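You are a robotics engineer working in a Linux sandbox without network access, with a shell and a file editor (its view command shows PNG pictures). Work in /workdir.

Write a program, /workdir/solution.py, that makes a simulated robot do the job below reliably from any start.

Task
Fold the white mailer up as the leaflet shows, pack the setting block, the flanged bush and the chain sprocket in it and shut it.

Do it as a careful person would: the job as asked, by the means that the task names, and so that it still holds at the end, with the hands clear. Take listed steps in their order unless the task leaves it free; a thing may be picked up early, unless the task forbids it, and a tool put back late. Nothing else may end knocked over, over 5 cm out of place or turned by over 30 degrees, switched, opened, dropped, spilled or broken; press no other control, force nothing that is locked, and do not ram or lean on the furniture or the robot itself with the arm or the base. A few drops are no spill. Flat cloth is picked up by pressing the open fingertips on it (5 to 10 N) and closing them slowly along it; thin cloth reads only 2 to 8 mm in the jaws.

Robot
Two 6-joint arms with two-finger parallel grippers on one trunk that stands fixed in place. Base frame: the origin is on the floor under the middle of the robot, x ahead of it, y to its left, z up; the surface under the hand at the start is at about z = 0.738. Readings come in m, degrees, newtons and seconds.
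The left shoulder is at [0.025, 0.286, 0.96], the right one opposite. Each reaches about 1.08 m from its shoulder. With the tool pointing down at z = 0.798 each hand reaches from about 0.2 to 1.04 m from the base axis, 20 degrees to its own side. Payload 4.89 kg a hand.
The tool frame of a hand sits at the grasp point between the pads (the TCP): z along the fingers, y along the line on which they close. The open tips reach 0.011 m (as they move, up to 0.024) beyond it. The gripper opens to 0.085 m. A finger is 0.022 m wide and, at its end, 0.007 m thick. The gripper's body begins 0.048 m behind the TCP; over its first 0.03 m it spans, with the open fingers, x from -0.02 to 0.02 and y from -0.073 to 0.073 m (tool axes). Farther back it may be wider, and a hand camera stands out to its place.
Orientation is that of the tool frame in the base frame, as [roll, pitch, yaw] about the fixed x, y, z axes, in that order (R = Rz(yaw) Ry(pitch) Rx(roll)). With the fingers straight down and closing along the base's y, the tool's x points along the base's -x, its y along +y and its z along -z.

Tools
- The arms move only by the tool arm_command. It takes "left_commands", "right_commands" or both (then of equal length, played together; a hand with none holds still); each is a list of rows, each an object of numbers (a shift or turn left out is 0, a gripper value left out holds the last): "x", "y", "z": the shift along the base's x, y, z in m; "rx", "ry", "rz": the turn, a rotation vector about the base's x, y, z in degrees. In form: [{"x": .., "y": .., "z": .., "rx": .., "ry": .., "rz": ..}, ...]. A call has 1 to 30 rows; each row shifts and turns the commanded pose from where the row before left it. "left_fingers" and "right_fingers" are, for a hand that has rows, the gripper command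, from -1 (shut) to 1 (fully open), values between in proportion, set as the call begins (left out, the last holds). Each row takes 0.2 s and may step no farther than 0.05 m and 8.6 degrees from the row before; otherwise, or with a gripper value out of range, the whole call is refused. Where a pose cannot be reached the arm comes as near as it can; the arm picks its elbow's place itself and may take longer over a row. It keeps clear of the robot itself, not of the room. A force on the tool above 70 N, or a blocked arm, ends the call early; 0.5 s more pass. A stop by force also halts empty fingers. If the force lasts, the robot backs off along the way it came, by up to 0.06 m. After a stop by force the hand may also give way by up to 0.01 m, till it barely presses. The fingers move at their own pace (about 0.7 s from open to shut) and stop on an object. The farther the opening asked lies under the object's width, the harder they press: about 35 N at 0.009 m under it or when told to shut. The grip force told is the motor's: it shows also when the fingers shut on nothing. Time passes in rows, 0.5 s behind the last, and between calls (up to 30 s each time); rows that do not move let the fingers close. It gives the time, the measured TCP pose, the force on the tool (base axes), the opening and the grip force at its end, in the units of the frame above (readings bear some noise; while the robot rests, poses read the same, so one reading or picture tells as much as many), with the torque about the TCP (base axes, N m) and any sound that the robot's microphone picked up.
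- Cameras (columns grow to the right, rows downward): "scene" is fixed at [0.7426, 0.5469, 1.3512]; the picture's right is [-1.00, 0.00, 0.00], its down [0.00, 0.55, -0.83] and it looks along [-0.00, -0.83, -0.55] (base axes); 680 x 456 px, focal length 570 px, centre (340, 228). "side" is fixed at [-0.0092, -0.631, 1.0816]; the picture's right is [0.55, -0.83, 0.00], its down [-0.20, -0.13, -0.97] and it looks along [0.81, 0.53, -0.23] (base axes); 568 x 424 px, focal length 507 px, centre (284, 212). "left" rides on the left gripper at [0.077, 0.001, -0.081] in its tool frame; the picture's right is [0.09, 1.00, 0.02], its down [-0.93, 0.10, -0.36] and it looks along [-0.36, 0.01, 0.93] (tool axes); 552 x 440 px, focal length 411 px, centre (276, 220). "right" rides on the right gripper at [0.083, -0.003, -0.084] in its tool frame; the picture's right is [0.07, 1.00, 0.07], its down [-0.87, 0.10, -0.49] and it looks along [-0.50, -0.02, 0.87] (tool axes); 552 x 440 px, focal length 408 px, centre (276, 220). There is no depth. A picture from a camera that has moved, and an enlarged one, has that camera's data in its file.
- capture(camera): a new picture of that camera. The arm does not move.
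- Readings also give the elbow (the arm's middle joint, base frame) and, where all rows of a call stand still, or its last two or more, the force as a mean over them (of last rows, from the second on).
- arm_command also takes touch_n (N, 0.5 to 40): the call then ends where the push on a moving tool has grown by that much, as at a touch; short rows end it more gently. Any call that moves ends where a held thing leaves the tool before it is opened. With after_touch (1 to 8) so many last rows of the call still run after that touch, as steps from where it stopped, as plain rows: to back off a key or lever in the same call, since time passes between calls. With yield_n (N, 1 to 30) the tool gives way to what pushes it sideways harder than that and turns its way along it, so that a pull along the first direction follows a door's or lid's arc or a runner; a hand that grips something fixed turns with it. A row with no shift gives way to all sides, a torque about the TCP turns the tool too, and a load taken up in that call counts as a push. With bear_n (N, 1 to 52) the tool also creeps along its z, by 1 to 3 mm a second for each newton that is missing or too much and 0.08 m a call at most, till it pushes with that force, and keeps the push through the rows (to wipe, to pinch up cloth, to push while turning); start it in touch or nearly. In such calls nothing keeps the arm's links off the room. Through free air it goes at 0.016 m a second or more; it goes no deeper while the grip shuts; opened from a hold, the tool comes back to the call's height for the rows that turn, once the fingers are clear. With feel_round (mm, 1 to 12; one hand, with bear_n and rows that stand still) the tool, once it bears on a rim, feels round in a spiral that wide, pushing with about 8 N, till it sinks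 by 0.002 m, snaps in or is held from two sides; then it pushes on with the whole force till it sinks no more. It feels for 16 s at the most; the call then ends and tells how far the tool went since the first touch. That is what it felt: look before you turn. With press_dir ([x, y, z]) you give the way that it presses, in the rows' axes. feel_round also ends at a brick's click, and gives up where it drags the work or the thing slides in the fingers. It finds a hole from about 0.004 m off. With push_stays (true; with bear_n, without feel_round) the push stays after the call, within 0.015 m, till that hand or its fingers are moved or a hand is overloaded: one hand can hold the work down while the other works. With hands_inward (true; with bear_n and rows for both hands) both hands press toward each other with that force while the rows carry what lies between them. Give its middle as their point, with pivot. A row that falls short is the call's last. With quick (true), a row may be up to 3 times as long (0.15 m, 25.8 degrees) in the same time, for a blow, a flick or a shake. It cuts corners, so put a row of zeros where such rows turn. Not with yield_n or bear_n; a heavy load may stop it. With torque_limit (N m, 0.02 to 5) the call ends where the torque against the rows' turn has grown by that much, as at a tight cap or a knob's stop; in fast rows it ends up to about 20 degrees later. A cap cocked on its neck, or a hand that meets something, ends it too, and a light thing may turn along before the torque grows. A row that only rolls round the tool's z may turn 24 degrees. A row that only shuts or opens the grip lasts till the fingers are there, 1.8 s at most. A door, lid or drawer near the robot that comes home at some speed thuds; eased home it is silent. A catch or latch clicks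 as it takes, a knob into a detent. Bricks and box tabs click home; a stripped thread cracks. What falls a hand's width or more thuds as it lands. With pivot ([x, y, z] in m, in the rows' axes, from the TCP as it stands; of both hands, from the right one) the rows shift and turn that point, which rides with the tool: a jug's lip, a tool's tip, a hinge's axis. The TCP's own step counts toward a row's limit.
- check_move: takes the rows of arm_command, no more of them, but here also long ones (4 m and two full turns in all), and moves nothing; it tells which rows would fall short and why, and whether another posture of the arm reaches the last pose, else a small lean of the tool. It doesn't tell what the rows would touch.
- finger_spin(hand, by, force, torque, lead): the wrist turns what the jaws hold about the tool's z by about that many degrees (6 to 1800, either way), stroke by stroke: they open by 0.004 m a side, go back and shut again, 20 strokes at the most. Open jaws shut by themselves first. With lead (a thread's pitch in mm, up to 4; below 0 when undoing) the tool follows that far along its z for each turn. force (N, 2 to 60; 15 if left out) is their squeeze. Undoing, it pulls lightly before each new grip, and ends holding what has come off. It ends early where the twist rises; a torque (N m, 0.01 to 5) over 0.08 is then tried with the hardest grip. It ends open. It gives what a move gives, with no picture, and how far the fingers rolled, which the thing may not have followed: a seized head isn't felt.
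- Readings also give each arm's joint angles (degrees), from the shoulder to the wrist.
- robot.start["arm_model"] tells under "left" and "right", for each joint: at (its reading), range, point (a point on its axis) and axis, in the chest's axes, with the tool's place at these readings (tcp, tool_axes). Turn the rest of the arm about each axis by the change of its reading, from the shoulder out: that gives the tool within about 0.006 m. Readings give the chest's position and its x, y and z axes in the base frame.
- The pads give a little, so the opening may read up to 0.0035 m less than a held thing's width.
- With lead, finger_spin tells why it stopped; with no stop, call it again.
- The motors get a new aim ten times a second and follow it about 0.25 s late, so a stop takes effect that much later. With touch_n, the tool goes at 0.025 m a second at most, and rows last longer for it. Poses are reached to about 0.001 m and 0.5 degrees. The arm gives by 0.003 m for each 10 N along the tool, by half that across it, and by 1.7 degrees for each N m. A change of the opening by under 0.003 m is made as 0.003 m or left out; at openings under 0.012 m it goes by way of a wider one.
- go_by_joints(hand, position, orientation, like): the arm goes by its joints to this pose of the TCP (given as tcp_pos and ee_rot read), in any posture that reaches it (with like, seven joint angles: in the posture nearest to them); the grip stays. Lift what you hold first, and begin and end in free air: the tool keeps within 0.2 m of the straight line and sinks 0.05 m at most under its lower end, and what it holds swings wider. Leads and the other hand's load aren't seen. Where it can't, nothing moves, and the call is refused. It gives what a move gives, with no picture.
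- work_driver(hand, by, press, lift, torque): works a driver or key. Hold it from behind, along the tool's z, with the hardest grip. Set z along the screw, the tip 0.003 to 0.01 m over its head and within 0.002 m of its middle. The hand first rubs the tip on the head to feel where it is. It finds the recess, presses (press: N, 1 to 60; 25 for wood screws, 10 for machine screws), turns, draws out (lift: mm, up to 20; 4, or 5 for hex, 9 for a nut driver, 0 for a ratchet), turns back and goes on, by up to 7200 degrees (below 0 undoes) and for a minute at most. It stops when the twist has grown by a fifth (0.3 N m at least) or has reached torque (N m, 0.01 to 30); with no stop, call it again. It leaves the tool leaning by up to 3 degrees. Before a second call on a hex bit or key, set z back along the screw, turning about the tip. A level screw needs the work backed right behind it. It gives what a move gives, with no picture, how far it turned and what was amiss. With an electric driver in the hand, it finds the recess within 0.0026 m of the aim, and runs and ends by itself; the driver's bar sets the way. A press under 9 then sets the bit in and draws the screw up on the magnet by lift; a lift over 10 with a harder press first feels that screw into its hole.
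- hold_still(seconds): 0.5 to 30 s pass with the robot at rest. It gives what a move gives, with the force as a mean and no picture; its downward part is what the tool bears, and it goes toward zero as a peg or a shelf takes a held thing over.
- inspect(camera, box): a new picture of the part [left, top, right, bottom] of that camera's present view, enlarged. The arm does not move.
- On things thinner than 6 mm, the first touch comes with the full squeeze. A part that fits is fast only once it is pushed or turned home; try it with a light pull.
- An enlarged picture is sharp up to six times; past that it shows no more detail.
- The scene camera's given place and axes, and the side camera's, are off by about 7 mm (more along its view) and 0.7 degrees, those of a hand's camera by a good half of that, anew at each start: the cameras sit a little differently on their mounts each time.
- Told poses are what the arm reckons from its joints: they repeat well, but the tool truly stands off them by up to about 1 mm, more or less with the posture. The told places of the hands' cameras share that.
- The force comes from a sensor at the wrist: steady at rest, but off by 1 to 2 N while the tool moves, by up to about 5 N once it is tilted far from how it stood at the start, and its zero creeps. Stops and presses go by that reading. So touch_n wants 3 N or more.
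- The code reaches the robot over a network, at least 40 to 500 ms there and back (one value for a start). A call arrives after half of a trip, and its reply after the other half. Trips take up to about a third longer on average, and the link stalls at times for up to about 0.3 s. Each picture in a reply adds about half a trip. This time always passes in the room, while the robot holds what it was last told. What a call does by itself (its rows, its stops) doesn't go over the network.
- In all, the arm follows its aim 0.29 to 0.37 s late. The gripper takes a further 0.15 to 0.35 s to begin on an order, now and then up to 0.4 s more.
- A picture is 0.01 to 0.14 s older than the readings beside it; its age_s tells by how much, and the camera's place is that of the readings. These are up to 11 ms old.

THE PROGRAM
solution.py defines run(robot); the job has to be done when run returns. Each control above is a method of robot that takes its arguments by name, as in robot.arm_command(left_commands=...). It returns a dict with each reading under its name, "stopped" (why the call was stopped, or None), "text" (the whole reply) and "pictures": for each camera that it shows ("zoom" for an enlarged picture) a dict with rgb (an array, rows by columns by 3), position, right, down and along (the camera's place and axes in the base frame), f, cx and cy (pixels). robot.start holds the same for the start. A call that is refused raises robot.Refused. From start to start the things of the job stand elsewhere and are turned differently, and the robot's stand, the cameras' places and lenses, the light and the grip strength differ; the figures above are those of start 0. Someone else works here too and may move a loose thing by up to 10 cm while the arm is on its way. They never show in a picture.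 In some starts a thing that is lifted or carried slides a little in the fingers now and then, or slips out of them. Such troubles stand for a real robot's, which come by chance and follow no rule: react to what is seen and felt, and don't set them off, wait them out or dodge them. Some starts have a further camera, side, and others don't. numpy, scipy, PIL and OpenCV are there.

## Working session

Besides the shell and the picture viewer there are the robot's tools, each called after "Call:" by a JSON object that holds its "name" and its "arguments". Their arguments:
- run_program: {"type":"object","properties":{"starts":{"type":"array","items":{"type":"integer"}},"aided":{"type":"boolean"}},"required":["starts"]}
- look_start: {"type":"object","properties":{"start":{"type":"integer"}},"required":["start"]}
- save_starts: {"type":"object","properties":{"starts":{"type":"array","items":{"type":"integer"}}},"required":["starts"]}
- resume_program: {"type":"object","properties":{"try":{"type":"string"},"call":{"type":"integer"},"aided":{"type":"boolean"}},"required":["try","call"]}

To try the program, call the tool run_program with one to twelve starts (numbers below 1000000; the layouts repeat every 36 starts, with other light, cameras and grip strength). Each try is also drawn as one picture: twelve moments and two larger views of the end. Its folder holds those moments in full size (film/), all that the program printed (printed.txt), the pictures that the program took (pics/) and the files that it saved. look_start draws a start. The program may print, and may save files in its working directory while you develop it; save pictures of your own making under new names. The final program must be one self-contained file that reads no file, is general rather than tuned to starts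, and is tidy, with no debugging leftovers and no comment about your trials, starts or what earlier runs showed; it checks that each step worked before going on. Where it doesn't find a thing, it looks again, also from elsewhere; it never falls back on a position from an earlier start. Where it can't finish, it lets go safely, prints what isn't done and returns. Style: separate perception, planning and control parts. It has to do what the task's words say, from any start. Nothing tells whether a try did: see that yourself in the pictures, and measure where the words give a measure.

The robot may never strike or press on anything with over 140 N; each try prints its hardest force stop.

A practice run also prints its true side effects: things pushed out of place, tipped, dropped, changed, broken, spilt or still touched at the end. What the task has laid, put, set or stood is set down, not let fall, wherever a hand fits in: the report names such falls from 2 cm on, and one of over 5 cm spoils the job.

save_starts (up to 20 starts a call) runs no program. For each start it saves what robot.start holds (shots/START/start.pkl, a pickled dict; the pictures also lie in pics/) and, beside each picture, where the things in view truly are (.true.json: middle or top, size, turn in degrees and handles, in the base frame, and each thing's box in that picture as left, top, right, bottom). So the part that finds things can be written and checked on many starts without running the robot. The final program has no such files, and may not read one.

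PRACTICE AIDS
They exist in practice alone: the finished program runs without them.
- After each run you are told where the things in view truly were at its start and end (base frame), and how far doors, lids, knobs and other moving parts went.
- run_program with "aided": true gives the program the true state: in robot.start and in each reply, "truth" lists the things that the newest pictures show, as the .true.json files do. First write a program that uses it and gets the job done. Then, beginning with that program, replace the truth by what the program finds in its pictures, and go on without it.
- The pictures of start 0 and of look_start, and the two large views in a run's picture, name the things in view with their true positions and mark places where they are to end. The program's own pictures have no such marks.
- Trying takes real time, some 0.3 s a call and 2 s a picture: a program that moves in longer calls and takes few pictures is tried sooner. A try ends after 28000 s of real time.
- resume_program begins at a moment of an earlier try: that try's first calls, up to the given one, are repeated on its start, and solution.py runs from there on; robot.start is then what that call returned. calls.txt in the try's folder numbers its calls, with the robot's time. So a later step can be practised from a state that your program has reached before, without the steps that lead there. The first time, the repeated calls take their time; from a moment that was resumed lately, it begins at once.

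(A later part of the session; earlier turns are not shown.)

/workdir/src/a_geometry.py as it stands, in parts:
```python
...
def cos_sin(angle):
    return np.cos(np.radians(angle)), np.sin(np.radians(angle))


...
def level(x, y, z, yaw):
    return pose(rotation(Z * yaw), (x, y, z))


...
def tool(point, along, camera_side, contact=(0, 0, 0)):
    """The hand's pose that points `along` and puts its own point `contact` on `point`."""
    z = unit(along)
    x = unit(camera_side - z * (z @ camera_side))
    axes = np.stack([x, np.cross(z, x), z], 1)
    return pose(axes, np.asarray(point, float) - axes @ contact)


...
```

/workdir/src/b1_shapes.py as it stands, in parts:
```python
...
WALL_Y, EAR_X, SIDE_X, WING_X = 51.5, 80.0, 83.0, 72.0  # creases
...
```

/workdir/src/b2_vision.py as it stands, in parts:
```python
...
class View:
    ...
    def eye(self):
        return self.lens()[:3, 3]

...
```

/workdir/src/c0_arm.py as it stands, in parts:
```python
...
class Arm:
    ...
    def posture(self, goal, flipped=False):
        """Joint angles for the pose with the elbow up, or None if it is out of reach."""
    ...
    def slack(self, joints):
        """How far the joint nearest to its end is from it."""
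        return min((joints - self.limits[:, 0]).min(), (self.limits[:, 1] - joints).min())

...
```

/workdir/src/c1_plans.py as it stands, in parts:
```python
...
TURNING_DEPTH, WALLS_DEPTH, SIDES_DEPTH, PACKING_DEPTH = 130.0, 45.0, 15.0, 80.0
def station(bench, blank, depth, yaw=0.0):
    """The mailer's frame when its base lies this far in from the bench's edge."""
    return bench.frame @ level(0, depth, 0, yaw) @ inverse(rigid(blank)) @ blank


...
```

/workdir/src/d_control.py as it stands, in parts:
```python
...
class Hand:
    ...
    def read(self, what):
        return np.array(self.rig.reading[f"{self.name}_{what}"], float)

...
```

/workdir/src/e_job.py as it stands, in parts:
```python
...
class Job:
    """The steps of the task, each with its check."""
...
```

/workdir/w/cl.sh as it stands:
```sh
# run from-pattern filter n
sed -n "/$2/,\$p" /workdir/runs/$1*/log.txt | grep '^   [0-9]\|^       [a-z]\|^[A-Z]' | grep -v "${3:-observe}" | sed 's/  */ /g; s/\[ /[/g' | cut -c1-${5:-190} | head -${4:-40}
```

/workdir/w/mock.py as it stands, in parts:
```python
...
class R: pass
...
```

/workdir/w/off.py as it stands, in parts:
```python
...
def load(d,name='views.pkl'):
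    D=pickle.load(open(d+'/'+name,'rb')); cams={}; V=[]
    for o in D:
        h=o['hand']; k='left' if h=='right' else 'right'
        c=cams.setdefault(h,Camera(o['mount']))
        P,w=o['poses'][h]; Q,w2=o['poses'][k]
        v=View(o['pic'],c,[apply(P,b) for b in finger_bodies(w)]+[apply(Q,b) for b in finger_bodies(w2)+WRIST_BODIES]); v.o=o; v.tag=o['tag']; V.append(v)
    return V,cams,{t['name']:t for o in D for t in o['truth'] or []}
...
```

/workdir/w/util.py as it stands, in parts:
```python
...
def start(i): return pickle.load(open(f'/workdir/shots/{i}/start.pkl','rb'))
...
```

```bash
cd /workdir && cat src/b2_vision.py src/b3_things.py
```

```text
# ======================================================================================
# Perception
# ======================================================================================

def told_pose(picture):
    axes = np.stack([picture["right"], picture["down"], picture["along"]], 1)
    return pose(Rotation.from_matrix(axes).as_matrix(), np.array(picture["position"]) * 1000)


def blur(image, sigma):
    return cv2.GaussianBlur(np.asarray(image, "f4"), (0, 0), sigma)


def sample(image, pixels):
    pixels = np.clip(pixels, -9, 9999).astype("f4")
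    return cv2.remap(image, pixels[..., 0], pixels[..., 1], cv2.INTER_LINEAR)


class Camera:
    """A hand camera. Its `error` is a shift, a turn, and the pixels by which white card glares."""

    def __init__(self, mount):
        self.mount, self.error, self.wood = mount, np.zeros(7), None


class View:
    """A picture with the place it was taken from; `bodies` hide what lies behind them."""

    def __init__(self, picture, camera, bodies):
        self.camera, self.told = camera, told_pose(picture)
        self.focus, self.centre = picture["f"], np.array([picture["cx"], picture["cy"]]) - 0.5
        self.rgb = np.asarray(picture["rgb"], "f4")
        self.blue = blur(self.rgb[..., 2], 0.7)
        self.shades = np.log(blur(self.rgb, 0.7) + 10)
        hidden = np.zeros(self.rgb.shape[:2], "u1")
        for body in bodies:
            ahead = body[apply(inverse(self.lens()), body)[:, 2] > 8]
            if len(ahead) > 2:
                cv2.fillConvexPoly(hidden, cv2.convexHull(self.project(ahead).astype("i4")), 1)
        self.clear = 1 - cv2.dilate(hidden, np.ones((31, 31), "u1")).astype("f4")

    def lens(self, error=None):
        error = self.camera.error if error is None else error
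        return self.told @ pose(rotation(error[3:6]), error[:3])

    @property
    def eye(self):
        return self.lens()[:3, 3]

    def pixel_size(self, point):
        return np.linalg.norm(point - self.told[:3, 3]) / self.focus

    def project(self, points, error=None):
        seen = apply(inverse(self.lens(error)), points)
        return seen[..., :2] / np.maximum(seen[..., 2:], 1.0) * self.focus + self.centre


class Chart:
    """A raster over a rectangle of the floor plan, in the base's axes."""

    def __init__(self, low, high, cell):
        self.low, self.cell = np.array(low, float), cell
        self.places = np.stack(np.meshgrid(np.arange(low[0], high[0], cell),
                                           np.arange(low[1], high[1], cell)), -1)
        self.shape = self.places.shape[:2]

    def pixels(self, points):
        return (np.asarray(points)[..., :2] - self.low) / self.cell

    def fill(self, outline):
        corners_16th = np.round(self.pixels(outline) * 16).astype("i4")
        return cv2.fillPoly(np.zeros(self.shape, "u1"), [corners_16th], 1, shift=4)

    def mosaic(self, views, z, feature):
        """The mean over the views of feature(view, shades, seen) on the plane at height z."""
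        total, weight = 0.0, 0.0
        for view in views:
            pixels = view.project(at_height(self.places, z))
            seen = (sample(view.clear, pixels) > 0.99).astype("f4")
            values = np.atleast_3d(feature(view, sample(view.shades, pixels), seen))
            seen = cv2.erode(seen, np.ones((5, 5), "u1"))[..., None]
            total, weight = total + values * seen, weight + seen
        return (total / np.maximum(weight, 1)).astype("f4"), weight[..., 0] > 0


class Region:
    """An area on a chart. Called with points, it tells how deep they lie in it; negative outside."""

    def __init__(self, chart, mask):
        inside, outside = (cv2.distanceTransform(part.astype("u1"), cv2.DIST_L2, 5)
                           for part in (mask > 0, mask == 0))
        self.chart, self.depth = chart, chart.cell * (inside - outside)

    def __call__(self, points):
        pixels = self.chart.pixels(points)
        found = sample(self.depth + 999, pixels[(None,) * (3 - pixels.ndim)]) - 999
        return found.reshape(pixels.shape[:-1])


def contrast(image, seen, sigma):
    return image - blur(image * seen, sigma) / np.maximum(blur(seen, sigma), 1e-3)


def correlate(image, kernel):
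    return cv2.filter2D(image, -1, kernel.astype("f4"), borderType=cv2.BORDER_CONSTANT)


def peak(chart, score):
    row, column = np.unravel_index(np.argmax(score), score.shape)
    return (float(score[row, column]), *chart.places[row, column])


# ---- the mailer ----------------------------------------------------------------------

class Mailer:
    """Where the mailer is, how far its creases are folded, and how many of its edges' points the
    pictures did and did not bear out."""

    def __init__(self, frame, folds=(), hits=0, misses=0):
        self.frame, self.folds = frame, dict(folds)
        self.agreement, self.evidence = hits / max(hits + misses, 40), hits - misses


def find_blank(views, z):
    """The rough frame of the flat blank: its outline is matched at every place and turn."""
    chart, patch = Chart((300, -900), (1300, 900), 4.0), Chart((-280, -280), (281, 281), 4.0)
    image, _ = chart.mosaic(views, z + CARD, lambda view, shades, seen: np.clip(
        contrast(shades[..., 2], seen, 3), -0.3, 0.3))
    found = []
    for yaw in range(0, 360, 3):
        shape = patch.fill(apply(turn(Z, yaw), at_height(BLANK, 0)))
        found.append((*peak(chart, correlate(image, blur(shape, 1) - blur(shape, 3))), yaw))
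    _, x, y, yaw = max(found)
    return level(x, y, z, yaw)


def panel_edges(name, eye, fold):
    """The panel's cut edges, and its crease where that bounds it to the eye.

    Each comes as points, their outward ways and their tangents, in the panel's frame.
    """
    panel = PANELS[name]
    outward = at_height(panel.outward, 0)
    along = np.cross(Z, outward)
    points = at_height(panel.rim, CARD if eye[2] > CARD / 2 else 0)
    keep = CUT_EDGES[name] & (np.abs(unit(eye - points)[:, 2]) > 0.25)
    crease = at_height(panel.rim, CARD / 2)
    normals = unit(np.cross(along, eye - crease))
    normals *= np.sign(np.sum(normals * outward, 1, keepdims=True))
    c, s = cos_sin(fold)
    bounding = (~CUT_EDGES[name] & (np.sum(normals * (c * outward + s * Z), 1) < -0.1) & (fold > 30)
                & (np.linalg.norm(np.cross(crease - panel.hinge, panel.axis), axis=1) < 1.2))
    crease += outward * np.sum((panel.hinge - crease) * outward, 1, keepdims=True)
    points[bounding], outward[bounding] = (crease + normals * CARD / 2)[bounding], normals[bounding]
    return np.stack([points, outward, along])[:, keep | bounding], bounding[keep | bounding]


class Edges:
    """Where card ends in a view of the mailer.

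    An edge with other card behind it (`on_card`) is also where that card ends, the other way round.
    """

    def __init__(self, view, frame, folds):
        frames, self.of_panel, on_card = panel_frames(frame, folds), {}, []
        eyes = {name: apply(inverse(frames[name]), view.eye) for name in PANELS}
        for name, panel in PANELS.items():
            edges, on_crease = panel_edges(name, eyes[name], folds.get(name, 0.0))
            hidden, backed_up = np.zeros((2, len(on_crease)), bool)
            for other in PANELS.keys() - {name}:
                start, eye = apply(inverse(frames[other]) @ frames[name], edges[0]), eyes[other]
                share = (CARD / 2 - start[:, 2]) / (eye[2] - start[:, 2] + 1e-9)
                depth = within(PANELS[other].outline, start + share[:, None] * (eye - start))
                depth[on_crease & (other == panel.parent)] = -np.inf
                hidden |= (depth > -3) & (share > 0) & (share < 1)
                backed_up |= (depth > 0) & (share < 0)
            points, outward, along = edges[:, backed_up & ~hidden]
            thick = (np.sum(outward * (eyes[name] - points), 1) > 0) & ~on_crease[backed_up & ~hidden]
            points[thick, 2] = CARD - points[thick, 2]
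            self.of_panel[name] = np.hstack([edges[:, ~hidden], [points, -outward, along]])
            on_card += [backed_up[~hidden], np.ones(len(points), bool)]
        self.on_card = np.concatenate(on_card)

    def points(self, frames, out=0.0, ahead=0.0):
        return np.vstack([apply(frames[name], points + out * outward + ahead * along)
                          for name, (points, outward, along) in self.of_panel.items()])


def edge_offsets(view, pixels, normals, on_card, reach):
    """How far along each normal the card ends, whether that counts, and whether it is distinct.

    The card is brighter than all else; against other card an edge need not show.
    """
    offsets = np.arange(-np.ceil(reach) - 1.5, np.ceil(reach) + 1.6, 0.5)
    line = pixels[:, None] + offsets[None, :, None] * normals[:, None]
    across = normals[:, None, ::-1] * (1.2, -1.2)
    profile = sum(sample(view.blue, line + k * across) for k in (-1, 0, 1)) / 3
    fall, offsets = profile[:, :-4] - profile[:, 4:], offsets[2:-2]
    best = 1 + np.argmax((fall * np.exp(-0.5 * (offsets / reach) ** 2))[:, 1:-1], 1)
    rows = np.arange(len(best))
    before, top, after = (fall[rows, best + k] for k in (-1, 0, 1))
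    fine = np.clip(0.5 * (after - before) / np.maximum(2 * top - before - after, 1e-3), -1, 1)
    distinct = top > 4 + np.where(on_card, 0.07, 0.12) * profile[rows, best]
    counts = (sample(view.clear, line).min(1) > 0.99) & (distinct | ~on_card)
    return offsets[best] + 0.5 * fine, counts, distinct


def fit_mailer(views, guess, doubts, reaches=(8, 5, 3, 2, 1.5, 1.5)):
    """Move the mailer's model onto the card's edges in the views.

    `doubts` names what may change and by about how much: "x", "y", "z", "yaw", "size" (percent),
    a crease, or (camera, k) for the k-th entry of a camera's error.
    """
    keys, spread = list(doubts), np.array(list(doubts.values()), float)

    def unpack(values):
        change = dict(zip(keys, values))
        x, y, z, yaw, size = (change.get(key, 0.0) for key in ("x", "y", "z", "yaw", "size"))
        frame = guess.frame @ level(x, y, z, yaw) @ pose(np.eye(3) * (1 + size / 100), (0, 0, 0))
        folds = {name: guess.folds.get(name, 0.0) + change.get(name, 0.0) for name in PANELS}
        errors = {view.camera: view.camera.error + [change.get((view.camera, k), 0.0)
                                                    for k in range(7)] for view in views}
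        return frame, folds, errors

    def draw(values, rims, out=0.0, ahead=0.0):
        frame, folds, errors = unpack(values)
        frames = panel_frames(frame, folds)
        drawn = []
        for view, edges in zip(views, rims):
            error = errors[view.camera]
            grown = out + error[6] * view.pixel_size(frame[:3, 3])
            drawn.append(view.project(edges.points(frames, grown, ahead), error))
        return drawn

    values = np.zeros(len(keys))
    for reach in reaches:
        frame, folds, _ = unpack(values)
        rims = [Edges(view, frame, folds) for view in views]
        pixels = draw(values, rims)
        normals, found = [], []
        for view, edges, here, ahead, out in zip(views, rims, pixels, draw(values, rims, ahead=1),
                                                 draw(values, rims, out=1)):
            normal = unit((ahead - here)[:, ::-1] * (1, -1))
            normal *= np.sign(np.sum(normal * (out - here), 1, keepdims=True))
            span = max(2.0, reach / view.pixel_size(frame[:3, 3]))
            normals.append(normal)
            found.append([*edge_offsets(view, here, normal, edges.on_card, span),
                          np.full(len(here), span)])
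        offsets, seen, distinct, span = map(np.concatenate, zip(*found))
        pixels, normals = np.vstack(pixels), np.vstack(normals)
        jacobian = np.stack([np.sum((np.vstack(draw(values + nudge, rims)) - pixels) * normals, 1)
                             for nudge in np.eye(len(keys)) * 0.01], 1) / 0.01
        change = np.zeros(len(keys))
        for tolerance in (1.0, 0.6, 0.4, 0.25, 0.2, 0.2):
            misfit = offsets - jacobian @ change
            weight = 0.3 * (seen & distinct) / (1 + (misfit / (tolerance * span)) ** 2) ** 1.5
            change = np.linalg.solve((jacobian.T * weight) @ jacobian + np.diag(spread ** -2),
                                     (jacobian.T * weight) @ offsets - values / spread ** 2)
        values = values + change
    hits = np.sum(seen & distinct & (np.abs(misfit) < 0.6 * span))
    frame, folds, errors = unpack(values)
    for camera, error in errors.items():
        camera.error = error
    return Mailer(frame, folds, hits, seen.sum() - hits)


def search_mailer(views, guess, reach, yaw_reach):
    """The mailer as guessed, slid and turned on the bench to where its edges suit the views best."""
    frames = panel_frames(guess.frame, guess.folds)
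    turns = [turn(Z, yaw, guess.frame[:3, 3]) for yaw in steps(-yaw_reach, yaw_reach, 2)]
    offsets = corners(steps(-reach, reach, 3), steps(-reach, reach, 3), [0])
    scores = np.zeros((len(turns), len(offsets)))
    for view in views:
        edges = Edges(view, guess.frame, guess.folds)
        points, beyond = (edges.points(frames, out)[~edges.on_card][::2] for out in (0, 1))
        sigma = 2.5 / view.pixel_size(guess.frame[:3, 3])
        slopes = np.stack(np.gradient(blur(view.shades[..., 2], sigma))[::-1], 2) * sigma
        slopes *= view.clear[..., None] / (np.linalg.norm(slopes, axis=2, keepdims=True) + 0.1)
        for score, turned in zip(scores, turns):
            normals = unit(view.project(apply(turned, beyond)) - view.project(apply(turned, points)))
            pixels = view.project(apply(turned, points) + offsets[:, None])
            score -= np.sum(sample(slopes.astype("f4"), pixels) * normals, (1, 2))
    best_turn, best_offset = np.unravel_index(np.argmax(scores), scores.shape)
    return Mailer(shift(*offsets[best_offset]) @ turns[best_turn] @ guess.frame, guess.folds)


# ---- the bench -----------------------------------------------------------------------

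def disc(radius):
    return cv2.getStructuringElement(cv2.MORPH_ELLIPSE, (2 * int(radius) + 1,) * 2)


def woodenness(view, shades, _seen):
    red, green, blue = np.moveaxis(blur(shades, 0.7) - view.camera.wood, 2, 0)
    distance = np.sqrt(((red + green + blue) / 1.0) ** 2 + ((red - green) / 0.045) ** 2
                       + ((red + green - 2 * blue) / 0.36) ** 2)
    return np.clip(2.6 - distance, 0, 1)


class Bench:
    """The wooden top round the blank, with its frame.

    `room` tells how far points are from where the top ends or something large stands on it,
    `bare` how far from anything that is neither wood nor the blank.
    """

    def __init__(self, views, blank):
        self.chart = chart = Chart((350, -900), (1300, 900), 2.5)
        z = blank[2, 3]
        card = chart.fill(apply(blank, at_height(BLANK, 0)))
        covered = cv2.dilate(card, disc(4)) > 0
        ring = (cv2.dilate(card, disc(24)) > 0) & ~covered
        for camera in {view.camera for view in views}:
            shades, seen = chart.mosaic([view for view in views if view.camera is camera], z,
                                        lambda view, shades, seen: shades)
            camera.wood = np.median(shades[ring & seen], 0)
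        wood = np.maximum(chart.mosaic(views, z, woodenness)[0][..., 0], covered)
        likely, sure = (cv2.morphologyEx((wood > share).astype("u1"), cv2.MORPH_OPEN, disc(3))
                        for share in (0.52, 0.7))
        top = cv2.morphologyEx(likely, cv2.MORPH_CLOSE, disc(2))
        outlines, _ = cv2.findContours(top, cv2.RETR_EXTERNAL, cv2.CHAIN_APPROX_SIMPLE)
        top = cv2.drawContours(top * 0, [max(outlines, key=cv2.contourArea)], 0, 1, cv2.FILLED)
        self.frame = self.front_edge(top & sure, covered, z)
        self.room = Region(chart, cv2.morphologyEx(top, cv2.MORPH_CLOSE, disc(20)))
        self.bare = Region(chart, top & likely)

    def front_edge(self, top, covered, z):
        rows, first = np.arange(len(top)), top.argmax(1)
        points = self.chart.places[rows, first][(first > 0) & ~covered[rows, first]]
        x, y = (points[np.abs(points[:, 1]) < 550] - (self.chart.cell / 2, 0)).T
        if len(x) < 120:
            raise Trouble("the bench's front edge is not seen")
        lines = [np.polyfit(y[[k, k + 100]], x[[k, k + 100]], 1) for k in range(len(x) - 100)]
        line = max(lines, key=lambda line: np.sum(np.abs(np.polyval(line, y) - x) < 4))
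        for _ in range(3):
            near = np.abs(np.polyval(line, y) - x) < 5
            line = np.polyfit(y[near], x[near], 1)
        return level(line[1], 0, z, -90 - np.degrees(np.arctan(line[0])))

    def depth_of(self, points):
        return apply(inverse(self.frame), points)[..., 1]


# ---- the parts -----------------------------------------------------------------------

def circle(radius, z, centre=(0, 0)):
    return at_height(np.stack(cos_sin(np.arange(0, 360, 10.0)), 1) * radius + centre, z)


def balanced(plus, minus):
    return plus / plus.sum() - minus / minus.sum()


class Part:
    """One of the things to pack. A kind of part tells what marks it out in a picture."""

    name, radius, grip_width, yaws, least_score = "", 0.0, 0.0, (0,), 0.0
    height = plane = 19.5

    def __init__(self):
        self.frame, self.size, self.packed = None, 1.0, False

    @property
    def place(self):
        return self.frame[:3, 3]

    def match(self, views, chart, z, allowed, variants, eye):
        """The best (score, x, y, yaw, size, height), for a part seen from `eye` relative to it."""
        features, _ = chart.mosaic(views, z + self.plane,
                                   lambda *picture: self.feature(*picture, chart.cell))
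        half = chart.cell * round(48 / chart.cell)
        patch, found = Chart((-half, -half), (half + 0.1, half + 0.1), chart.cell), []
        for yaw, size, height in variants:
            def draw(*outlines):
                points = apply(turn(Z, yaw), np.vstack(outlines) * (size, size, 1)) - eye
                points = eye + points * (self.plane - eye[2]) / points[:, 2:]
                return patch.fill(cv2.convexHull(points[:, :2].astype("f4"))[:, 0])
            kernels = np.atleast_3d(self.pattern(draw, height, chart.cell))
            score = sum(correlate(features[..., k], kernels[..., k]) for k in range(kernels.shape[2]))
            found.append((*peak(chart, score * allowed), yaw, size, height))
        return max(found)

    def find(self, views, bench, others, reach=None):
        """Look for the part, all over the bench or within reach of where it last was."""
        z = bench.frame[2, 3]
        if reach is None:
            chart, eye = Chart((450, -750), (1200, 750), 1.5), Z * 1e5
        else:
            chart = Chart(self.place[:2] - reach - 45, self.place[:2] + reach + 45, 1.0)
            eye = views[0].eye - self.place
        allowed = bench.room(chart.places) > -10
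        for other in others:
            if other is not self and other.frame is not None:
                allowed &= np.linalg.norm(chart.places - other.place[:2], axis=2) > 33
        score, x, y, yaw, size, _ = self.match(
            views, chart, z, allowed, itertools.product(self.yaws, (0.96, 1.04), [self.height]), eye)
        if reach is not None:
            yaws = yaw + np.arange(-6, 7, 2) if len(self.yaws) > 1 else self.yaws
            chart = Chart((x - 55, y - 55), (x + 55, y + 55), 0.5)
            score, x, y, yaw, size, _ = self.match(
                views, chart, z, np.linalg.norm(chart.places - (x, y), axis=2) < 12,
                itertools.product(yaws, (0.92, 0.96, 1.0, 1.04, 1.08), (18, self.height, 21)),
                views[0].eye - (x, y, z))
        self.score = score
        if score < self.least_score * (0.6 if reach is None else 1):
            return False
        self.frame, self.size = level(x, y, z, yaw), size
        return True


class Sprocket(Part):
    """A black toothed disc under a hub."""

    name, radius, grip_width, least_score = "chain sprocket", 24.5, 30.0, 0.6
    plane = 8.0

    @staticmethod
    def feature(view, shades, _seen, _cell):
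        return np.clip((view.camera.wood[0] - shades[..., 0] - 0.3) / 0.4, 0, 1)

    @staticmethod
    def pattern(draw, height, cell):
        body = draw(circle(22.5, 0), circle(22.5, 4)) | draw(circle(15, 0), circle(15, height))
        return balanced(body, cv2.dilate(body, disc(9 / cell)) - body)


class Block(Part):
    """A steel block with six holes."""

    name, radius, grip_width, least_score = "setting block", 34.0, 56.0, 0.36
    yaws, width = range(0, 180, 10), 38.0

    @staticmethod
    def feature(_view, shades, seen, cell):
        return np.clip(contrast(shades.mean(2), seen, 4 / cell), -0.4, 0.3)

    def pattern(self, draw, _height, _cell):
        holes = sum(draw(circle(3.8, self.height, (x, y))) for x in (-17, 0, 17) for y in (-9, 9))
        return balanced(draw(corners((-26, 26), (-17, 17), [self.height])) - holes, holes)


class Bush(Part):
    """A brass tube on a flange: of the wood's colour, so it is told by its round edges."""

    name, radius, grip_width, least_score = "flanged bush", 20.0, 28.0, 0.42

    @staticmethod
    def slopes(image, sigma):
        """Per pixel, the squared slope of an image times the cosine and sine of twice its bearing."""
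        dy, dx = np.gradient(np.atleast_3d(blur(image, sigma)), axis=(0, 1))
        return np.stack([(dx * dx - dy * dy).sum(2), (2 * dx * dy).sum(2)], 2)

    def feature(self, _view, shades, _seen, cell):
        slopes = self.slopes(shades, 0.7 / cell) / cell ** 2
        return slopes / (np.linalg.norm(slopes, axis=2, keepdims=True) + 0.08 ** 2)

    def pattern(self, draw, height, cell):
        tube = cv2.dilate(draw(circle(14, 3), circle(14, height)), disc(2 / cell))
        flange, rim, bore = (self.slopes(draw(circle(radius, z)), 0.8 / cell)
                             for radius, z in ((20, 3), (14, height), (9, height)))
        edges = flange * (1 - tube[..., None]) + rim + 2 * bore
        return edges / np.linalg.norm(edges, axis=2).sum()
```

```bash
cd /workdir && sh w/cl.sh 055_start30 'STEP fold_lid_edges' 'observe' 120 200; cat w/mock.py
```

```text
STEP fold_lid_edges call 428
 429 923.9 rest r [394.5 -262.9 323.4] e[-0.3 -0.5 0.3] F[-1.1 0.3 1.3] w0.0
SEE #70 call 433 agr 0.72 [671.5 20.8 744. ] -75.0 err [-0.5 -0. -0.5] 0.0 front=90/90 back=90/89 lid=-0/-0
 434 932.8 pinch l [-123.2 51.7 161.6] e[0.3 0.3 -0.3] F[-1.2 2.1 -0.6] w34.0
 435 934.3 pinch l [-57.5 51.3 115.7] e[0.5 -0.2 -0.4] F[-1.9 2.4 -0.7] w34.0
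 436 936.0 pinch l [-57.1 51.3 115.9] e[0.9 -0.2 -0.1] F[-1.2 3.1 -0.5] w3.2
 437 940.8 fold_wing r [165. 76.1 125.2] e[-0.5 0.1 -0.3] F[-0.5 -3. 1.6] w0.0
 back=89.9 lfear=89.4 lbear=89.4 louter=89.4 ltop=93.5 linner=85.6 rtop=88.1 [0.671, 0.02, 0.746] -75.0
 439 945.7 fold_wing r [52. 32.2 105.3] e[0.3 -0.3 -0.1] F[2.6 -5.5 2.2] w0.0
 lbear=89.4 ltop=93.5 rfear=89.4 rbear=89.4 rwing=158.1 router=89.4 rtop=88.1 rinner=91.1 [0.671, 0.021, 0.746] -75.0
 441 964.8 fold_wing
 lbear=89.4 ltop=93.5 rfear=89.4 rbear=89.4 rwing=158.8 router=89.4 rtop=88.1 rinner=91.1 [0.671, 0.021, 0.746] -75.0
 443 967.7 fold_wing r [153.5 28.7 105.5] e[-0.4 0.3 0. ] F[-0.2 -2.8 2.9] w0.0
 back=89.9 lbear=89.4 louter=89.4 ltop=93.5 linner=85.6 rwing=95.2 router=89.4 rtop=88.1 [0.671, 0.021, 0.746] -75.0
 445 973.6 fold_lid_edges r [15.6 37.2 176.8] e[-0.3 -0.3 -0.4] F[-1. -1.8 1.5] w0.0
 back=90.0 flap=48.8 lfear=89.4 lbear=89.4 louter=89.4 ltop=93.5 linner=85.6 rwing=95.2 rtop=88.1 [0.671, 0.021, 0.746] -75.0
 447 975.1 fold_lid_edges r [43.9 37.3 217.7] e[-0.6 -0.2 -0.4] F[-0.5 -2.3 1.7] w0.0
 front=89.8 back=90.0 flap=48.8 lfear=89.4 lbear=89.4 louter=89.4 ltop=93.5 linner=85.6 rwing=95.2 [0.671, 0.021, 0.746] -75.0
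 449 978.4 pinch r [108.2 -3.2 189.5] e[0.7 -0.3 1. ] F[-0.5 -3.6 2.5] w34.0
 450 979.9 pinch r [41.7 35.3 161.7] e[-0.3 0.6 -0.6] F[-0.1 -4. 3. ] w34.0
 451 981.7 pinch r [41.4 35.1 161.9] e[-0.6 0.4 -0.4] F[-0.5 -4. 3.6] w2.9
 452 983.3 let_go l [-58. 51.5 115.9] e[0. -0. -0.1] F[-1. 2.1 -0.6] w30.1
 453 985.0 let_go l [-131.4 51.4 168. ] e[0.1 -0.1 0.5] F[-0.9 2.7 -1. ] w30.1
 454 986.4 fold_wing l [-165.3 76.4 125.1] e[0.2 0.4 -0.4] F[-1. 2. -1.3] w0.0
 back=90.0 flap=55.0 ltop=93.5 rfear=89.4 rbear=89.4 rwing=95.2 router=89.4 rtop=88.1 rinner=91.1 [0.671, 0.021, 0.746] -75.0
 456 991.3 fold_wing l [-51.3 31.8 105.3] e[0.4 -0.7 -0.2] F[-3. -1.1 -0.7] w0.0
 back=89.9 flap=55.2 lfear=89.4 lbear=89.4 lwing=158.1 louter=89.4 ltop=93.5 linner=85.6 rwing=95.2 rtop=88.1 [0.671, 0.02, 0.746] -75.0
 458 1010.4 fold_wing
 back=89.9 flap=55.2 lfear=89.4 lbear=89.4 lwing=158.6 louter=89.4 ltop=93.5 linner=85.6 rwing=95.2 rtop=88.0 [0.671, 0.02, 0.746] -75.0
 460 1013.3 fold_wing l [-153.4 27.9 105.3] e[0.4 -0.4 -0.2] F[-0.7 2.3 -0.9] w0.0
 flap=54.8 lfear=89.4 lbear=89.4 lwing=95.1 louter=89.4 ltop=93.5 linner=85.6 rwing=95.2 rtop=88.0 rinner=91.1 [0.672, 0.021, 0.746] -75.0
 462 1015.2 let_go r [41.9 35.1 162. ] e[-0.1 0.4 -0.3] F[0.2 -3.4 2.5] w30.1
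 463 1017.0 let_go r [115.1 -6.6 191.1] e[-0.5 0.8 -0.7] F[0.1 -3. 1.9] w30.1
 464 1022.3 rest r [395. -262.9 322.6] e[0.1 -0.3 -0.5] F[-1. 0.6 0.3] w0.0
STEP shut call 464
SEE #72 call 468 agr 0.74 [671.2 21.4 744. ] -75.1 err [-0.9 -0.2 -0.5] -0.1 lid=1/0 flap=52/49 lwing=95/95 rwing=96/95
 469 1031.2 shut l [-0.1 41. 223.6] e[-0.1 1. -0.8] F[0.1 1. 1. ] w0.0
 back=89.9 flap=48.8 lbear=89.4 lwing=95.1 ltop=93.5 linner=85.6 rbear=89.4 rwing=95.2 rtop=88.0 rinner=91.1 [0.672, 0.021, 0.746] -75.0
 471 1032.8 shut l [-0.4 39.1 195.2] e[-0.4 -0.9 0.5] F[-0.2 1.4 1.2] w0.0
 back=89.9 flap=48.8 lbear=89.4 lwing=95.1 ltop=93.5 linner=85.6 rbear=89.4 rwing=95.2 rtop=88.0 rinner=91.1 [0.672, 0.021, 0.746] -75.0
 473 1039.4 shut l [-0.2 -54.3 45.1] e[-0.2 -0.8 0.3] F[0.9 0.9 -0.4] w0.0
 front=89.8 lid=28.5 flap=53.7 lfear=89.4 lwing=95.1 ltop=93.5 linner=85.6 rfear=89.4 rwing=95.2 rtop=88.0 rinner=91.1 [0.7, 0.027, 0.746] -77.0
 475 1041.5 shut l [-0.6 -70.5 46.6] e[-0.6 -0.7 0.4] F[0.5 1.4 -0.5] w0.0
 front=89.8 lid=28.5 flap=53.7 lfear=89.4 lwing=95.1 ltop=93.5 linner=85.6 rfear=89.4 rwing=95.2 rtop=88.0 rinner=91.1 [0.7, 0.027, 0.746] -77.0
 477 1043.3 shut l [-1.2 -86.3 105.4] e[-1.2 -1.3 0. ] F[0.6 1.3 0.1] w0.0
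 front=89.8 lid=28.5 flap=53.7 lfear=89.4 lwing=95.1 ltop=93.5 linner=85.6 rfear=89.4 rwing=95.2 rtop=88.0 rinner=91.1 [0.7, 0.027, 0.746] -77.0
NOT SEEN
SEE #76 call 486 agr 0.74 [671.2 21.4 744. ] -75.1 err [-2.1 -30. -0.5] 1.9 lid=1/28 flap=52/54 lwing=95/95 rwing=96/95
FIXED place
FIXED lid
 487 1066.9 shut l [-0.4 -36.8 130.4] e[-0.4 -0.8 0.4] F[0.1 0.7 1.9] w0.0
 front=89.8 lid=34.4 flap=64.3 lfear=89.4 lwing=95.1 ltop=93.5 linner=85.6 rfear=89.4 rwing=95.2 rtop=88.0 rinner=91.1 [0.7, 0.027, 0.746] -77.0
 489 1068.5 shut l [-0.1 -36.2 90.3] e[-0.1 -0.2 0.3] F[0.4 0.8 2.2] w0.0
 front=89.8 lid=55.3 flap=67.9 lfear=89.4 lwing=95.0 ltop=93.5 linner=85.6 rfear=89.4 rwing=95.2 rtop=88.0 rinner=91.1 [0.733, 0.031, 0.746] -81.0
 491 1071.2 shut l [-0.2 -36.3 53.1] e[-0.2 -0.3 0.1] F[-0.2 -0.3 2.9] w0.0
 front=89.8 lid=71.8 flap=82.5 lfear=89.4 lwing=95.0 ltop=93.5 linner=85.6 rfear=89.4 rwing=95.2 rtop=88.0 rinner=91.1 [0.733, 0.031, 0.746] -81.0
 493 1073.6 shut bear_n l [-0.1 -36.2 46.5] e[-0.1 -0.2 -6.5] F[-0.5 0.1 2.8] w0.0
 front=89.8 lid=75.5 flap=82.5 lfear=89.4 lwing=95.0 ltop=93.5 linner=85.6 rfear=89.4 rwing=95.2 rtop=88.0 rinner=91.1 [0.733, 0.031, 0.746] -81.0
 495 1075.4 shut l [0.2 -36. 121.6] e[0.3 0.2 -4.9] F[-0.3 1.3 0.5] w0.0
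 front=90.1 lid=41.6 flap=53.7 lfear=89.4 lwing=95.0 ltop=93.5 linner=85.6 rfear=89.4 rwing=95.2 rtop=88.0 rinner=91.1 [0.733, 0.031, 0.746] -81.0
SEE #78 call 500 agr 0.82 [733.4 31.5 744. ] -80.4 err [-0.7 0.5 -0.5] 0.6 lid=44/42 flap=53/54 lwing=95/95 rwing=97/95
 501 1089.6 rest l [-427.9 -144.3 323.5] e[0.6 -0.3 -0.5] F[0.6 1. 1. ] w0.0
Traceback (most recent call last):
BENCH [595.3 0. 744. ] 14.6
import glob,pickle,sys,time,traceback,collections
src=''.join(open(f).read() for f in sorted(glob.glob('/workdir/src/[a-e]*.py')))
exec(compile(src,'src','exec'))
np.set_printoptions(precision=1,suppress=True,linewidth=170)
class R: pass
def trial(k,ex,ang,side,off=0):
    r=R(); r.start=pickle.load(open(f'/workdir/shots/{k}/start.pkl','rb')); job=Job(r); rd=dict(r.start); rd.update(stopped=None,text='',heard='click'); job.rig.reading=rd
    bad=collections.OrderedDict()
    def setp(h,P,q):
        rd[h.name+'_tcp_pos']=backed(P,TIP)[:3,3]/1000; rd[h.name+'_ee_rot']=Rotation.from_matrix(P[:3,:3]).as_euler('xyz',degrees=True); rd[h.name+'_joint angles']=np.insert(q,2,0)
    def call(control,**a):
        who='/'.join([f.name for f in traceback.extract_stack() if f.name in vars(Job)][-2:]); job.rig.sounds+='click'
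        for h in job.hands:
            if control=='go_by_joints' and a['hand']==h.name:
                q=np.array(a['like'])[Arm.MOVING]; setp(h,h.arm.forward(q)[0],q)
            for row in a.get(h.name+'_commands',[]):
                P=h.pose; P=pose(rotation([row[c] for c in('rx','ry','rz')])@P[:3,:3],P[:3,3]+1000*np.array([row[c] for c in 'xyz'])) if a.get('pivot') else (lambda T:pose(rotation([row[c] for c in('rx','ry','rz')])@T[:3,:3],T[:3,3]+1000*np.array([row[c] for c in 'xyz']))@shift(0,0,TIP))(backed(P,TIP))
                q,ok=h.arm.follow(P,h.joints); s=h.arm.slack(q) if ok else -99
                if s<8: bad[who,h.name]=min(bad.get((who,h.name),(99,)),(round(s),str(q)))
                if np.abs(q-h.joints).max()>25: bad[who,h.name,'jump']=str(q)
                setp(h,P,q)
            if h.name+'_commands' in a and np.linalg.norm(difference(h.pose,h.aim))>1: bad[who,h.name,'drift']=np.array(difference(h.pose,h.aim)).ravel()
            if h.name+'_fingers' in a: rd[h.name+'_gripper_width']=max(.003,(a[h.name+'_fingers']+1)*.0425)
        return rd
    job.rig.call=call
    job.bench=Bench.__new__(Bench); job.bench.frame=level(ex,0,738,-90+ang)@shift(off,0,0); job.side=side
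    job.mailer=Mailer(walls_station(job.bench,np.eye(4),side),{n:0 for n in PANELS})
    for h in job.hands: h.picture=lambda:None
    job.calibrate=lambda *a:True; job.feel_blank=lambda:None
    def observe(hand,vp,creases=(),cases=({},),**k):
        [hand.fly(x,0) for x in vp]
        if 'turn_to_front' in [f.name for f in traceback.extract_stack()]: job.mailer.frame=station(job.bench,job.mailer.frame,SIDES_DEPTH)
        return job.mailer.folds
    job.observe=observe
    def after(name,fn):
        f=getattr(job,name)
        def g(*a): r=f(*a); fn(*a); return r
        setattr(job,name,g)
    after('raise_wall',lambda end,s:job.mailer.folds.update({WALLS[end]:81}))
    after('fold_ear',lambda s,end:job.mailer.folds.update({(EARS[end],s):97}))
    job.square_walls=lambda h:None; after('roll_sides',lambda:setattr(job.mailer,'frame',station(job.bench,job.mailer.frame,PACKING_DEPTH)))
    for n in ('calibrate_closely','raise_walls','turn_to_front','fold_all_ears','roll_sides','fold_lid_edges','shut'):
        try: getattr(job,n)()
        except Trouble as t:
            if 'stay shut' not in str(t): bad[n]=str(t),[(f.name,f.lineno) for f in traceback.extract_tb(sys.exc_info()[2]) if f.name in vars(Job)][-2:]
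    print(k,ex,ang,side,off)
    for a,b in bad.items(): print('    ',a,b)
```

```bash
cd /workdir && ls runs/055_start30 runs/055_start30/film; sh w/cl.sh 055_start4 'STEP fold_all_ears' 'fold_ear ' 90 200
```

```text
runs/055_start30:
calls.txt
film
film.png
log.txt
pics
printed.txt
solution.py
state_fold_all_ears_209.txt
state_fold_lid_edges_428.txt
state_pack_360.txt
state_raise_walls_162.txt
state_roll_sides_265.txt
state_shut_464.txt
state_slide_blank_37.txt
state_survey_0.txt
state_turn_to_front_199.txt
views.pkl

runs/055_start30/film:
00_0s.png
01_103s.png
02_272s.png
03_715s.png
04_733s.png
05_781s.png
06_924s.png
07_968s.png
08_992s.png
09_1040s.png
10_1069s.png
11_1090s.png
STEP fold_all_ears call 245
 246 559.1 hold_base r [53.2 -41.1 126.1] e[-0.9 0.4 0.3] F[-1.2 0.8 -1.4] w0.0
 247 560.9 hold_base r [22. 18.8 15.2] e[1. -0.3 -0.4] F[-1.5 0.6 -1.5] w0.0
 248 562.9 hold_base bear_n r [21.5 19.1 7.9] e[0.4 0. -7.8] F[0. -3.4 24.1] w0.0
 249 566.8 observe l [-133.5 -91.8 200.5] e[0.4 0.1 0.2] F[-0.1 1.5 -0.8] w0.0
 251 570.3 observe l [-154.1 -3.8 186.4] e[-0.9 0.3 -0.5] F[-0.1 1.1 -0.1] w0.0
SEE #53 call 252 agr 0.86 [634.7 1.2 730.2] -86.5 err [-0.2 0.3 -0.3] 0.5 front=81/82 back=78/78
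 257 583.9 fold_ear
 264 600.2 fold_ear
 267 606.9 observe l [-133.9 -92.3 201.1] e[-0. -0.4 0.8] F[-0.1 1.8 -1.2] w0.0
 269 610.3 observe l [-152.9 -3.3 186.3] e[0.2 0.8 -0.6] F[-0.5 1.3 0. ] w0.0
SEE #55 call 270 agr 0.93 [634.5 1. 730.2] -86.5 err [0. -0.2 -0.3] 0.5 front=77/78 back=79/79 lfear=96/96 lbear=95/95
 271 612.6 fold_all_ears r [20.4 18. 14.6] e[-0.1 -1.2 -13.3] F[-1.8 0.8 -1.7] w0.0
 272 614.5 fold_all_ears r [54.5 -43. 124.8] e[0.5 -0.6 -12.2] F[-1.5 1.2 -1.9] w0.0
 273 617.9 rest r [421.6 -140.7 336. ] e[-0.3 -0.1 -0.9] F[-0.6 0. -0.5] w0.0
 274 622.1 hold_base l [-54.4 -42. 125.8] e[-0.3 -0.5 0.1] F[0.1 1.8 -0.7] w0.0
 275 624.8 hold_base l [-20.5 17.9 15.7] e[0.6 -1.1 0.2] F[-0.7 1.9 -1. ] w0.0
 276 626.8 hold_base bear_n l [-20. 19.3 7.8] e[1.1 0.2 -7.8] F[1.1 1.9 24. ] w0.0
 277 629.4 observe r [134.5 -88.3 192.2] e[0.3 0.4 0.2] F[-1.2 0.6 -1.1] w0.0
 279 632.8 observe r [150.7 -2. 178.8] e[-0.3 0. 0.2] F[-1. -0. -0.5] w0.0
SEE #57 call 280 agr 0.81 [634.9 1.7 730.2] -86.6 err [-0.5 0.4 -0.3] -0.6 front=80/82 back=79/79
 285 646.6 fold_ear
 292 663.8 fold_ear
 295 670.5 observe r [134.8 -88.1 191.9] e[0.6 0.6 -0. ] F[-1.5 0.9 -1.6] w0.0
 297 673.9 observe r [150.5 -2.4 178.1] e[-0.5 -0.4 -0.4] F[-1. -0.1 -0.7] w0.0
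SEE #59 call 298 agr 0.90 [635.2 1.8 730.2] -86.2 err [-0.6 0.2 -0.3] -0.2 front=87/88 back=77/78 rfear=95/96 rbear=95/95
 299 676.3 fold_all_ears l [-19.6 17.7 14.5] e[-0.3 -1.3 -13.2] F[-0.7 1.1 -1.2] w0.0
 300 678.1 fold_all_ears l [-54.2 -43.9 123.7] e[-0.9 -1.4 -12.9] F[-0.2 2. -1.1] w0.0
 301 681.6 rest l [-433.3 -86.2 336.6] e[0.4 -0.2 -0.3] F[-0.2 1. -0.6] w0.0
STEP roll_sides call 301
 302 685.9 hold_ears r [76.9 7.7 84.8] e[-0.1 0. -0. ] F[-1.3 1. -1.3] w36.0
 303 688.4 hold_ears r [80.1 7.4 21.7] e[0.1 -0.2 -0.1] F[-1.3 1. -1.2] w36.0
 304 689.4 hold_ears r [79.9 7.6 21.8] e[-0.1 -0. -0. ] F[-1.2 0.9 -1.2] w36.0
 305 691.0 hold_ears r [80. 7.5 21.7] e[-0. -0.1 -0.1] F[-1.1 1. -1. ] w2.9
 306 694.5 lift_side l [-211. -34.5 24.7] e[-0. -0.5 0.5] F[-0.3 2.6 -0.5] w0.0
 307 697.1 lift_side touch_n l [-210.9 -34. -18.4] e[0.1 -0. -0.6] F[-0.7 3. -0.7] w0.0
 308 701.2 lift_side l [-133.1 -7.2 71.2] e[-0.4 0.3 0.1] F[-1.6 1.8 -1.3] w0.0
 309 702.8 roll_side l [-133. -7.3 71.1] e[-0.3 0.2 0.1] F[-0.7 2. -1.3] w49.6
 front=81.9 lfear=95.0 louter=65.1 ltop=6.9 linner=6.0 rfear=89.5 rbear=89.9 [0.636, 0.002, 0.735] -87.0
 311 708.2 roll_side l [-84. -7.1 23.3] e[0.4 0.3 0.9] F[1. 1.4 2.2] w50.4
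 front=81.7 lfear=94.7 lbear=93.3 louter=90.2 ltop=60.0 linner=90.7 rfear=89.8 rbear=89.7 [0.634, 0.001, 0.732] -86.0
 313 710.4 roll_side l [-79.3 -6. 20. ] e[0.7 0. 1. ] F[1.9 1.5 2. ] w30.7
 front=81.7 lfear=89.6 lbear=89.1 louter=88.7 ltop=58.9 linner=100.2 rfear=87.9 rbear=88.0 [0.635, 0.003, 0.732] -86.0
 315 713.1 roll_side l [-80.2 -5.6 19.2] e[-0.2 0.4 0.2] F[0.4 1.6 0.2] w9.1
 front=81.8 lfear=89.9 lbear=89.9 louter=90.5 ltop=59.2 linner=120.2 rfear=88.6 rbear=88.6 [0.636, 0.002, 0.732] -86.0
 317 715.4 roll_side l [-80.1 -5.6 22.1] e[-0.1 0.4 0.1] F[0.5 1.9 -1.7] w9.1
 front=81.8 lfear=89.9 lbear=89.9 louter=90.5 ltop=58.8 linner=120.5 rfear=88.7 rbear=88.7 [0.636, 0.002, 0.734] -86.0
 319 717.5 roll_side l [-79.8 -5.8 22.4] e[0.2 0.2 0.4] F[0. 1.7 -0.3] w60.5
 front=81.8 lfear=89.7 lbear=88.4 louter=86.0 ltop=45.7 linner=93.0 rfear=89.6 rbear=89.5 [0.635, 0.001, 0.733] -86.0
 321 719.1 roll_side l [-79.9 -6.2 69.7] e[0.1 -0.2 -0.3] F[-0.4 1.2 -0.9] w60.5
 lfear=89.7 lbear=86.0 louter=51.1 ltop=32.4 linner=68.8 rfear=89.8 rbear=89.6 [0.635, 0.001, 0.733] -86.0
 323 721.1 roll_side l [-79.9 -6.2 69.9] e[0.1 -0.2 -0.1] F[-0.4 1.4 -0.5] w0.0
 lfear=89.7 lbear=86.0 louter=43.9 ltop=33.1 linner=71.1 rfear=90.0 rbear=89.9 [0.636, 0.001, 0.733] -86.0
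 325 722.7 roll_side l [-78.7 -6.5 59.5] e[-0.7 -0.5 0.5] F[-0. 1.4 -0.6] w0.0
 lfear=89.7 lbear=86.0 louter=39.6 ltop=36.4 linner=82.7 rfear=90.1 rbear=90.0 [0.635, 0.001, 0.733] -86.0
 327 725.5 roll_side bear_n l [-77.6 -5.9 55.6] e[0.4 0.1 -3.4] F[-0.3 -1.5 14.6] w0.0
 lfear=89.7 lbear=89.2 louter=39.1 ltop=37.6 linner=86.2 rfear=90.0 rbear=90.0 [0.636, 0.001, 0.733] -86.0
 329 726.9 roll_side l [-78.7 -5.5 72.8] e[-1.1 0.4 -7.7] F[-0.2 1.1 -1.1] w0.0
 lfear=89.7 lbear=89.0 louter=42.5 ltop=32.4 linner=68.7 rfear=90.1 rbear=90.1 [0.636, 0.001, 0.733] -86.0
Traceback (most recent call last):
BENCH [621.8 0. 730.2] 3.4
```

```bash
cd /workdir && cat > w/t7.py <<'EOF'
exec(open('/workdir/w/mock.py').read())
r=R(); r.start=pickle.load(open('/workdir/shots/0/start.pkl','rb')); job=Job(r)
def back_stop(side,lean,back,cam,x=15):
    c,s=cos_sin(lean)
    return tool((side*x,WALL_Y+2.5,34),(-side*s,-np.tan(np.radians(back)),-c),cam*Y,(-11*cam,0,0))
for lean,back,cam in ((55,20,-1),(55,20,1),(65,20,-1),(65,15,-1)):
  print(lean,back,cam)
  for ex in (580,630):
    for ang in (-15,0,15):
        F=station(type('B',(),dict(frame=level(ex,0,738,-90+ang))),np.eye(4),PACKING_DEPTH)
        o=[]
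        for h in job.hands:
            q=h.arm.posture(F@back_stop(h.side,lean,back,cam)); o.append(None if q is None else (round(h.arm.slack(q)),q.round().tolist()))
        print('  ',ex,ang,*o)
print(job.hands[0].arm.limits.tolist())
EOF
python w/t7.py
```

```text
55 20 -1
   580 -15 (42, [10.0, 68.0, 44.0, 74.0, 43.0, -33.0]) (60, [1.0, 52.0, 86.0, 126.0, 33.0, -1.0])
   580 0 (54, [5.0, 58.0, 67.0, 99.0, 37.0, -19.0]) (54, [5.0, 58.0, 67.0, 99.0, 37.0, -19.0])
   580 15 (60, [1.0, 52.0, 86.0, 126.0, 33.0, -1.0]) (42, [10.0, 68.0, 44.0, 74.0, 43.0, -33.0])
   630 -15 (16, [9.0, 80.0, 18.0, 61.0, 43.0, -33.0]) (56, [1.0, 56.0, 75.0, 120.0, 33.0, -1.0])
   630 0 (47, [5.0, 65.0, 53.0, 91.0, 37.0, -19.0]) (47, [5.0, 65.0, 53.0, 91.0, 37.0, -19.0])
   630 15 (56, [1.0, 56.0, 75.0, 120.0, 33.0, -1.0]) (17, [9.0, 80.0, 19.0, 61.0, 43.0, -33.0])
55 20 1
   580 -15 (28, [10.0, 68.0, 44.0, 74.0, 43.0, 147.0]) None
   580 0 (14, [5.0, 58.0, 67.0, 99.0, 37.0, 161.0]) (14, [5.0, 58.0, 67.0, 99.0, 37.0, 161.0])
   580 15 None (28, [10.0, 68.0, 44.0, 74.0, 43.0, 147.0])
   630 -15 (16, [9.0, 80.0, 18.0, 61.0, 43.0, 147.0]) None
   630 0 (14, [5.0, 65.0, 53.0, 91.0, 37.0, 161.0]) (14, [5.0, 65.0, 53.0, 91.0, 37.0, 161.0])
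   630 15 None (17, [9.0, 80.0, 19.0, 61.0, 43.0, 147.0])
65 20 -1
   580 -15 (37, [8.0, 72.0, 39.0, 63.0, 36.0, -45.0]) (58, [-0.0, 54.0, 87.0, 125.0, 24.0, -9.0])
   580 0 (51, [4.0, 61.0, 66.0, 91.0, 29.0, -31.0]) (51, [4.0, 61.0, 66.0, 91.0, 29.0, -31.0])
   580 15 (58, [-0.0, 54.0, 87.0, 125.0, 24.0, -9.0]) (37, [8.0, 72.0, 39.0, 63.0, 36.0, -45.0])
   630 -15 None (54, [-0.0, 58.0, 77.0, 119.0, 24.0, -9.0])
   630 0 (45, [3.0, 67.0, 52.0, 83.0, 29.0, -31.0]) (45, [3.0, 67.0, 52.0, 83.0, 29.0, -31.0])
   630 15 (54, [-0.0, 58.0, 77.0, 119.0, 24.0, -9.0]) None
65 15 -1
   580 -15 (45, [7.0, 67.0, 50.0, 75.0, 34.0, -41.0]) (58, [-1.0, 54.0, 92.0, 141.0, 24.0, 2.0])
   580 0 (54, [3.0, 58.0, 74.0, 104.0, 27.0, -23.0]) (54, [3.0, 58.0, 74.0, 104.0, 27.0, -23.0])
   580 15 (58, [-1.0, 54.0, 92.0, 141.0, 24.0, 2.0]) (45, [7.0, 67.0, 50.0, 75.0, 34.0, -41.0])
   630 -15 (28, [7.0, 77.0, 30.0, 64.0, 34.0, -41.0]) (54, [-1.0, 58.0, 82.0, 135.0, 24.0, 2.0])
   630 0 (48, [3.0, 64.0, 61.0, 97.0, 27.0, -24.0]) (48, [3.0, 64.0, 61.0, 97.0, 27.0, -24.0])
   630 15 (54, [-1.0, 58.0, 82.0, 135.0, 24.0, 2.0]) (28, [7.0, 77.0, 30.0, 64.0, 34.0, -41.0])
[[-170.0, 170.0], [-95.0, 112.0], [2.0, 164.0], [-66.0, 273.0], [-170.0, 170.0], [-175.0, 175.0]]
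```

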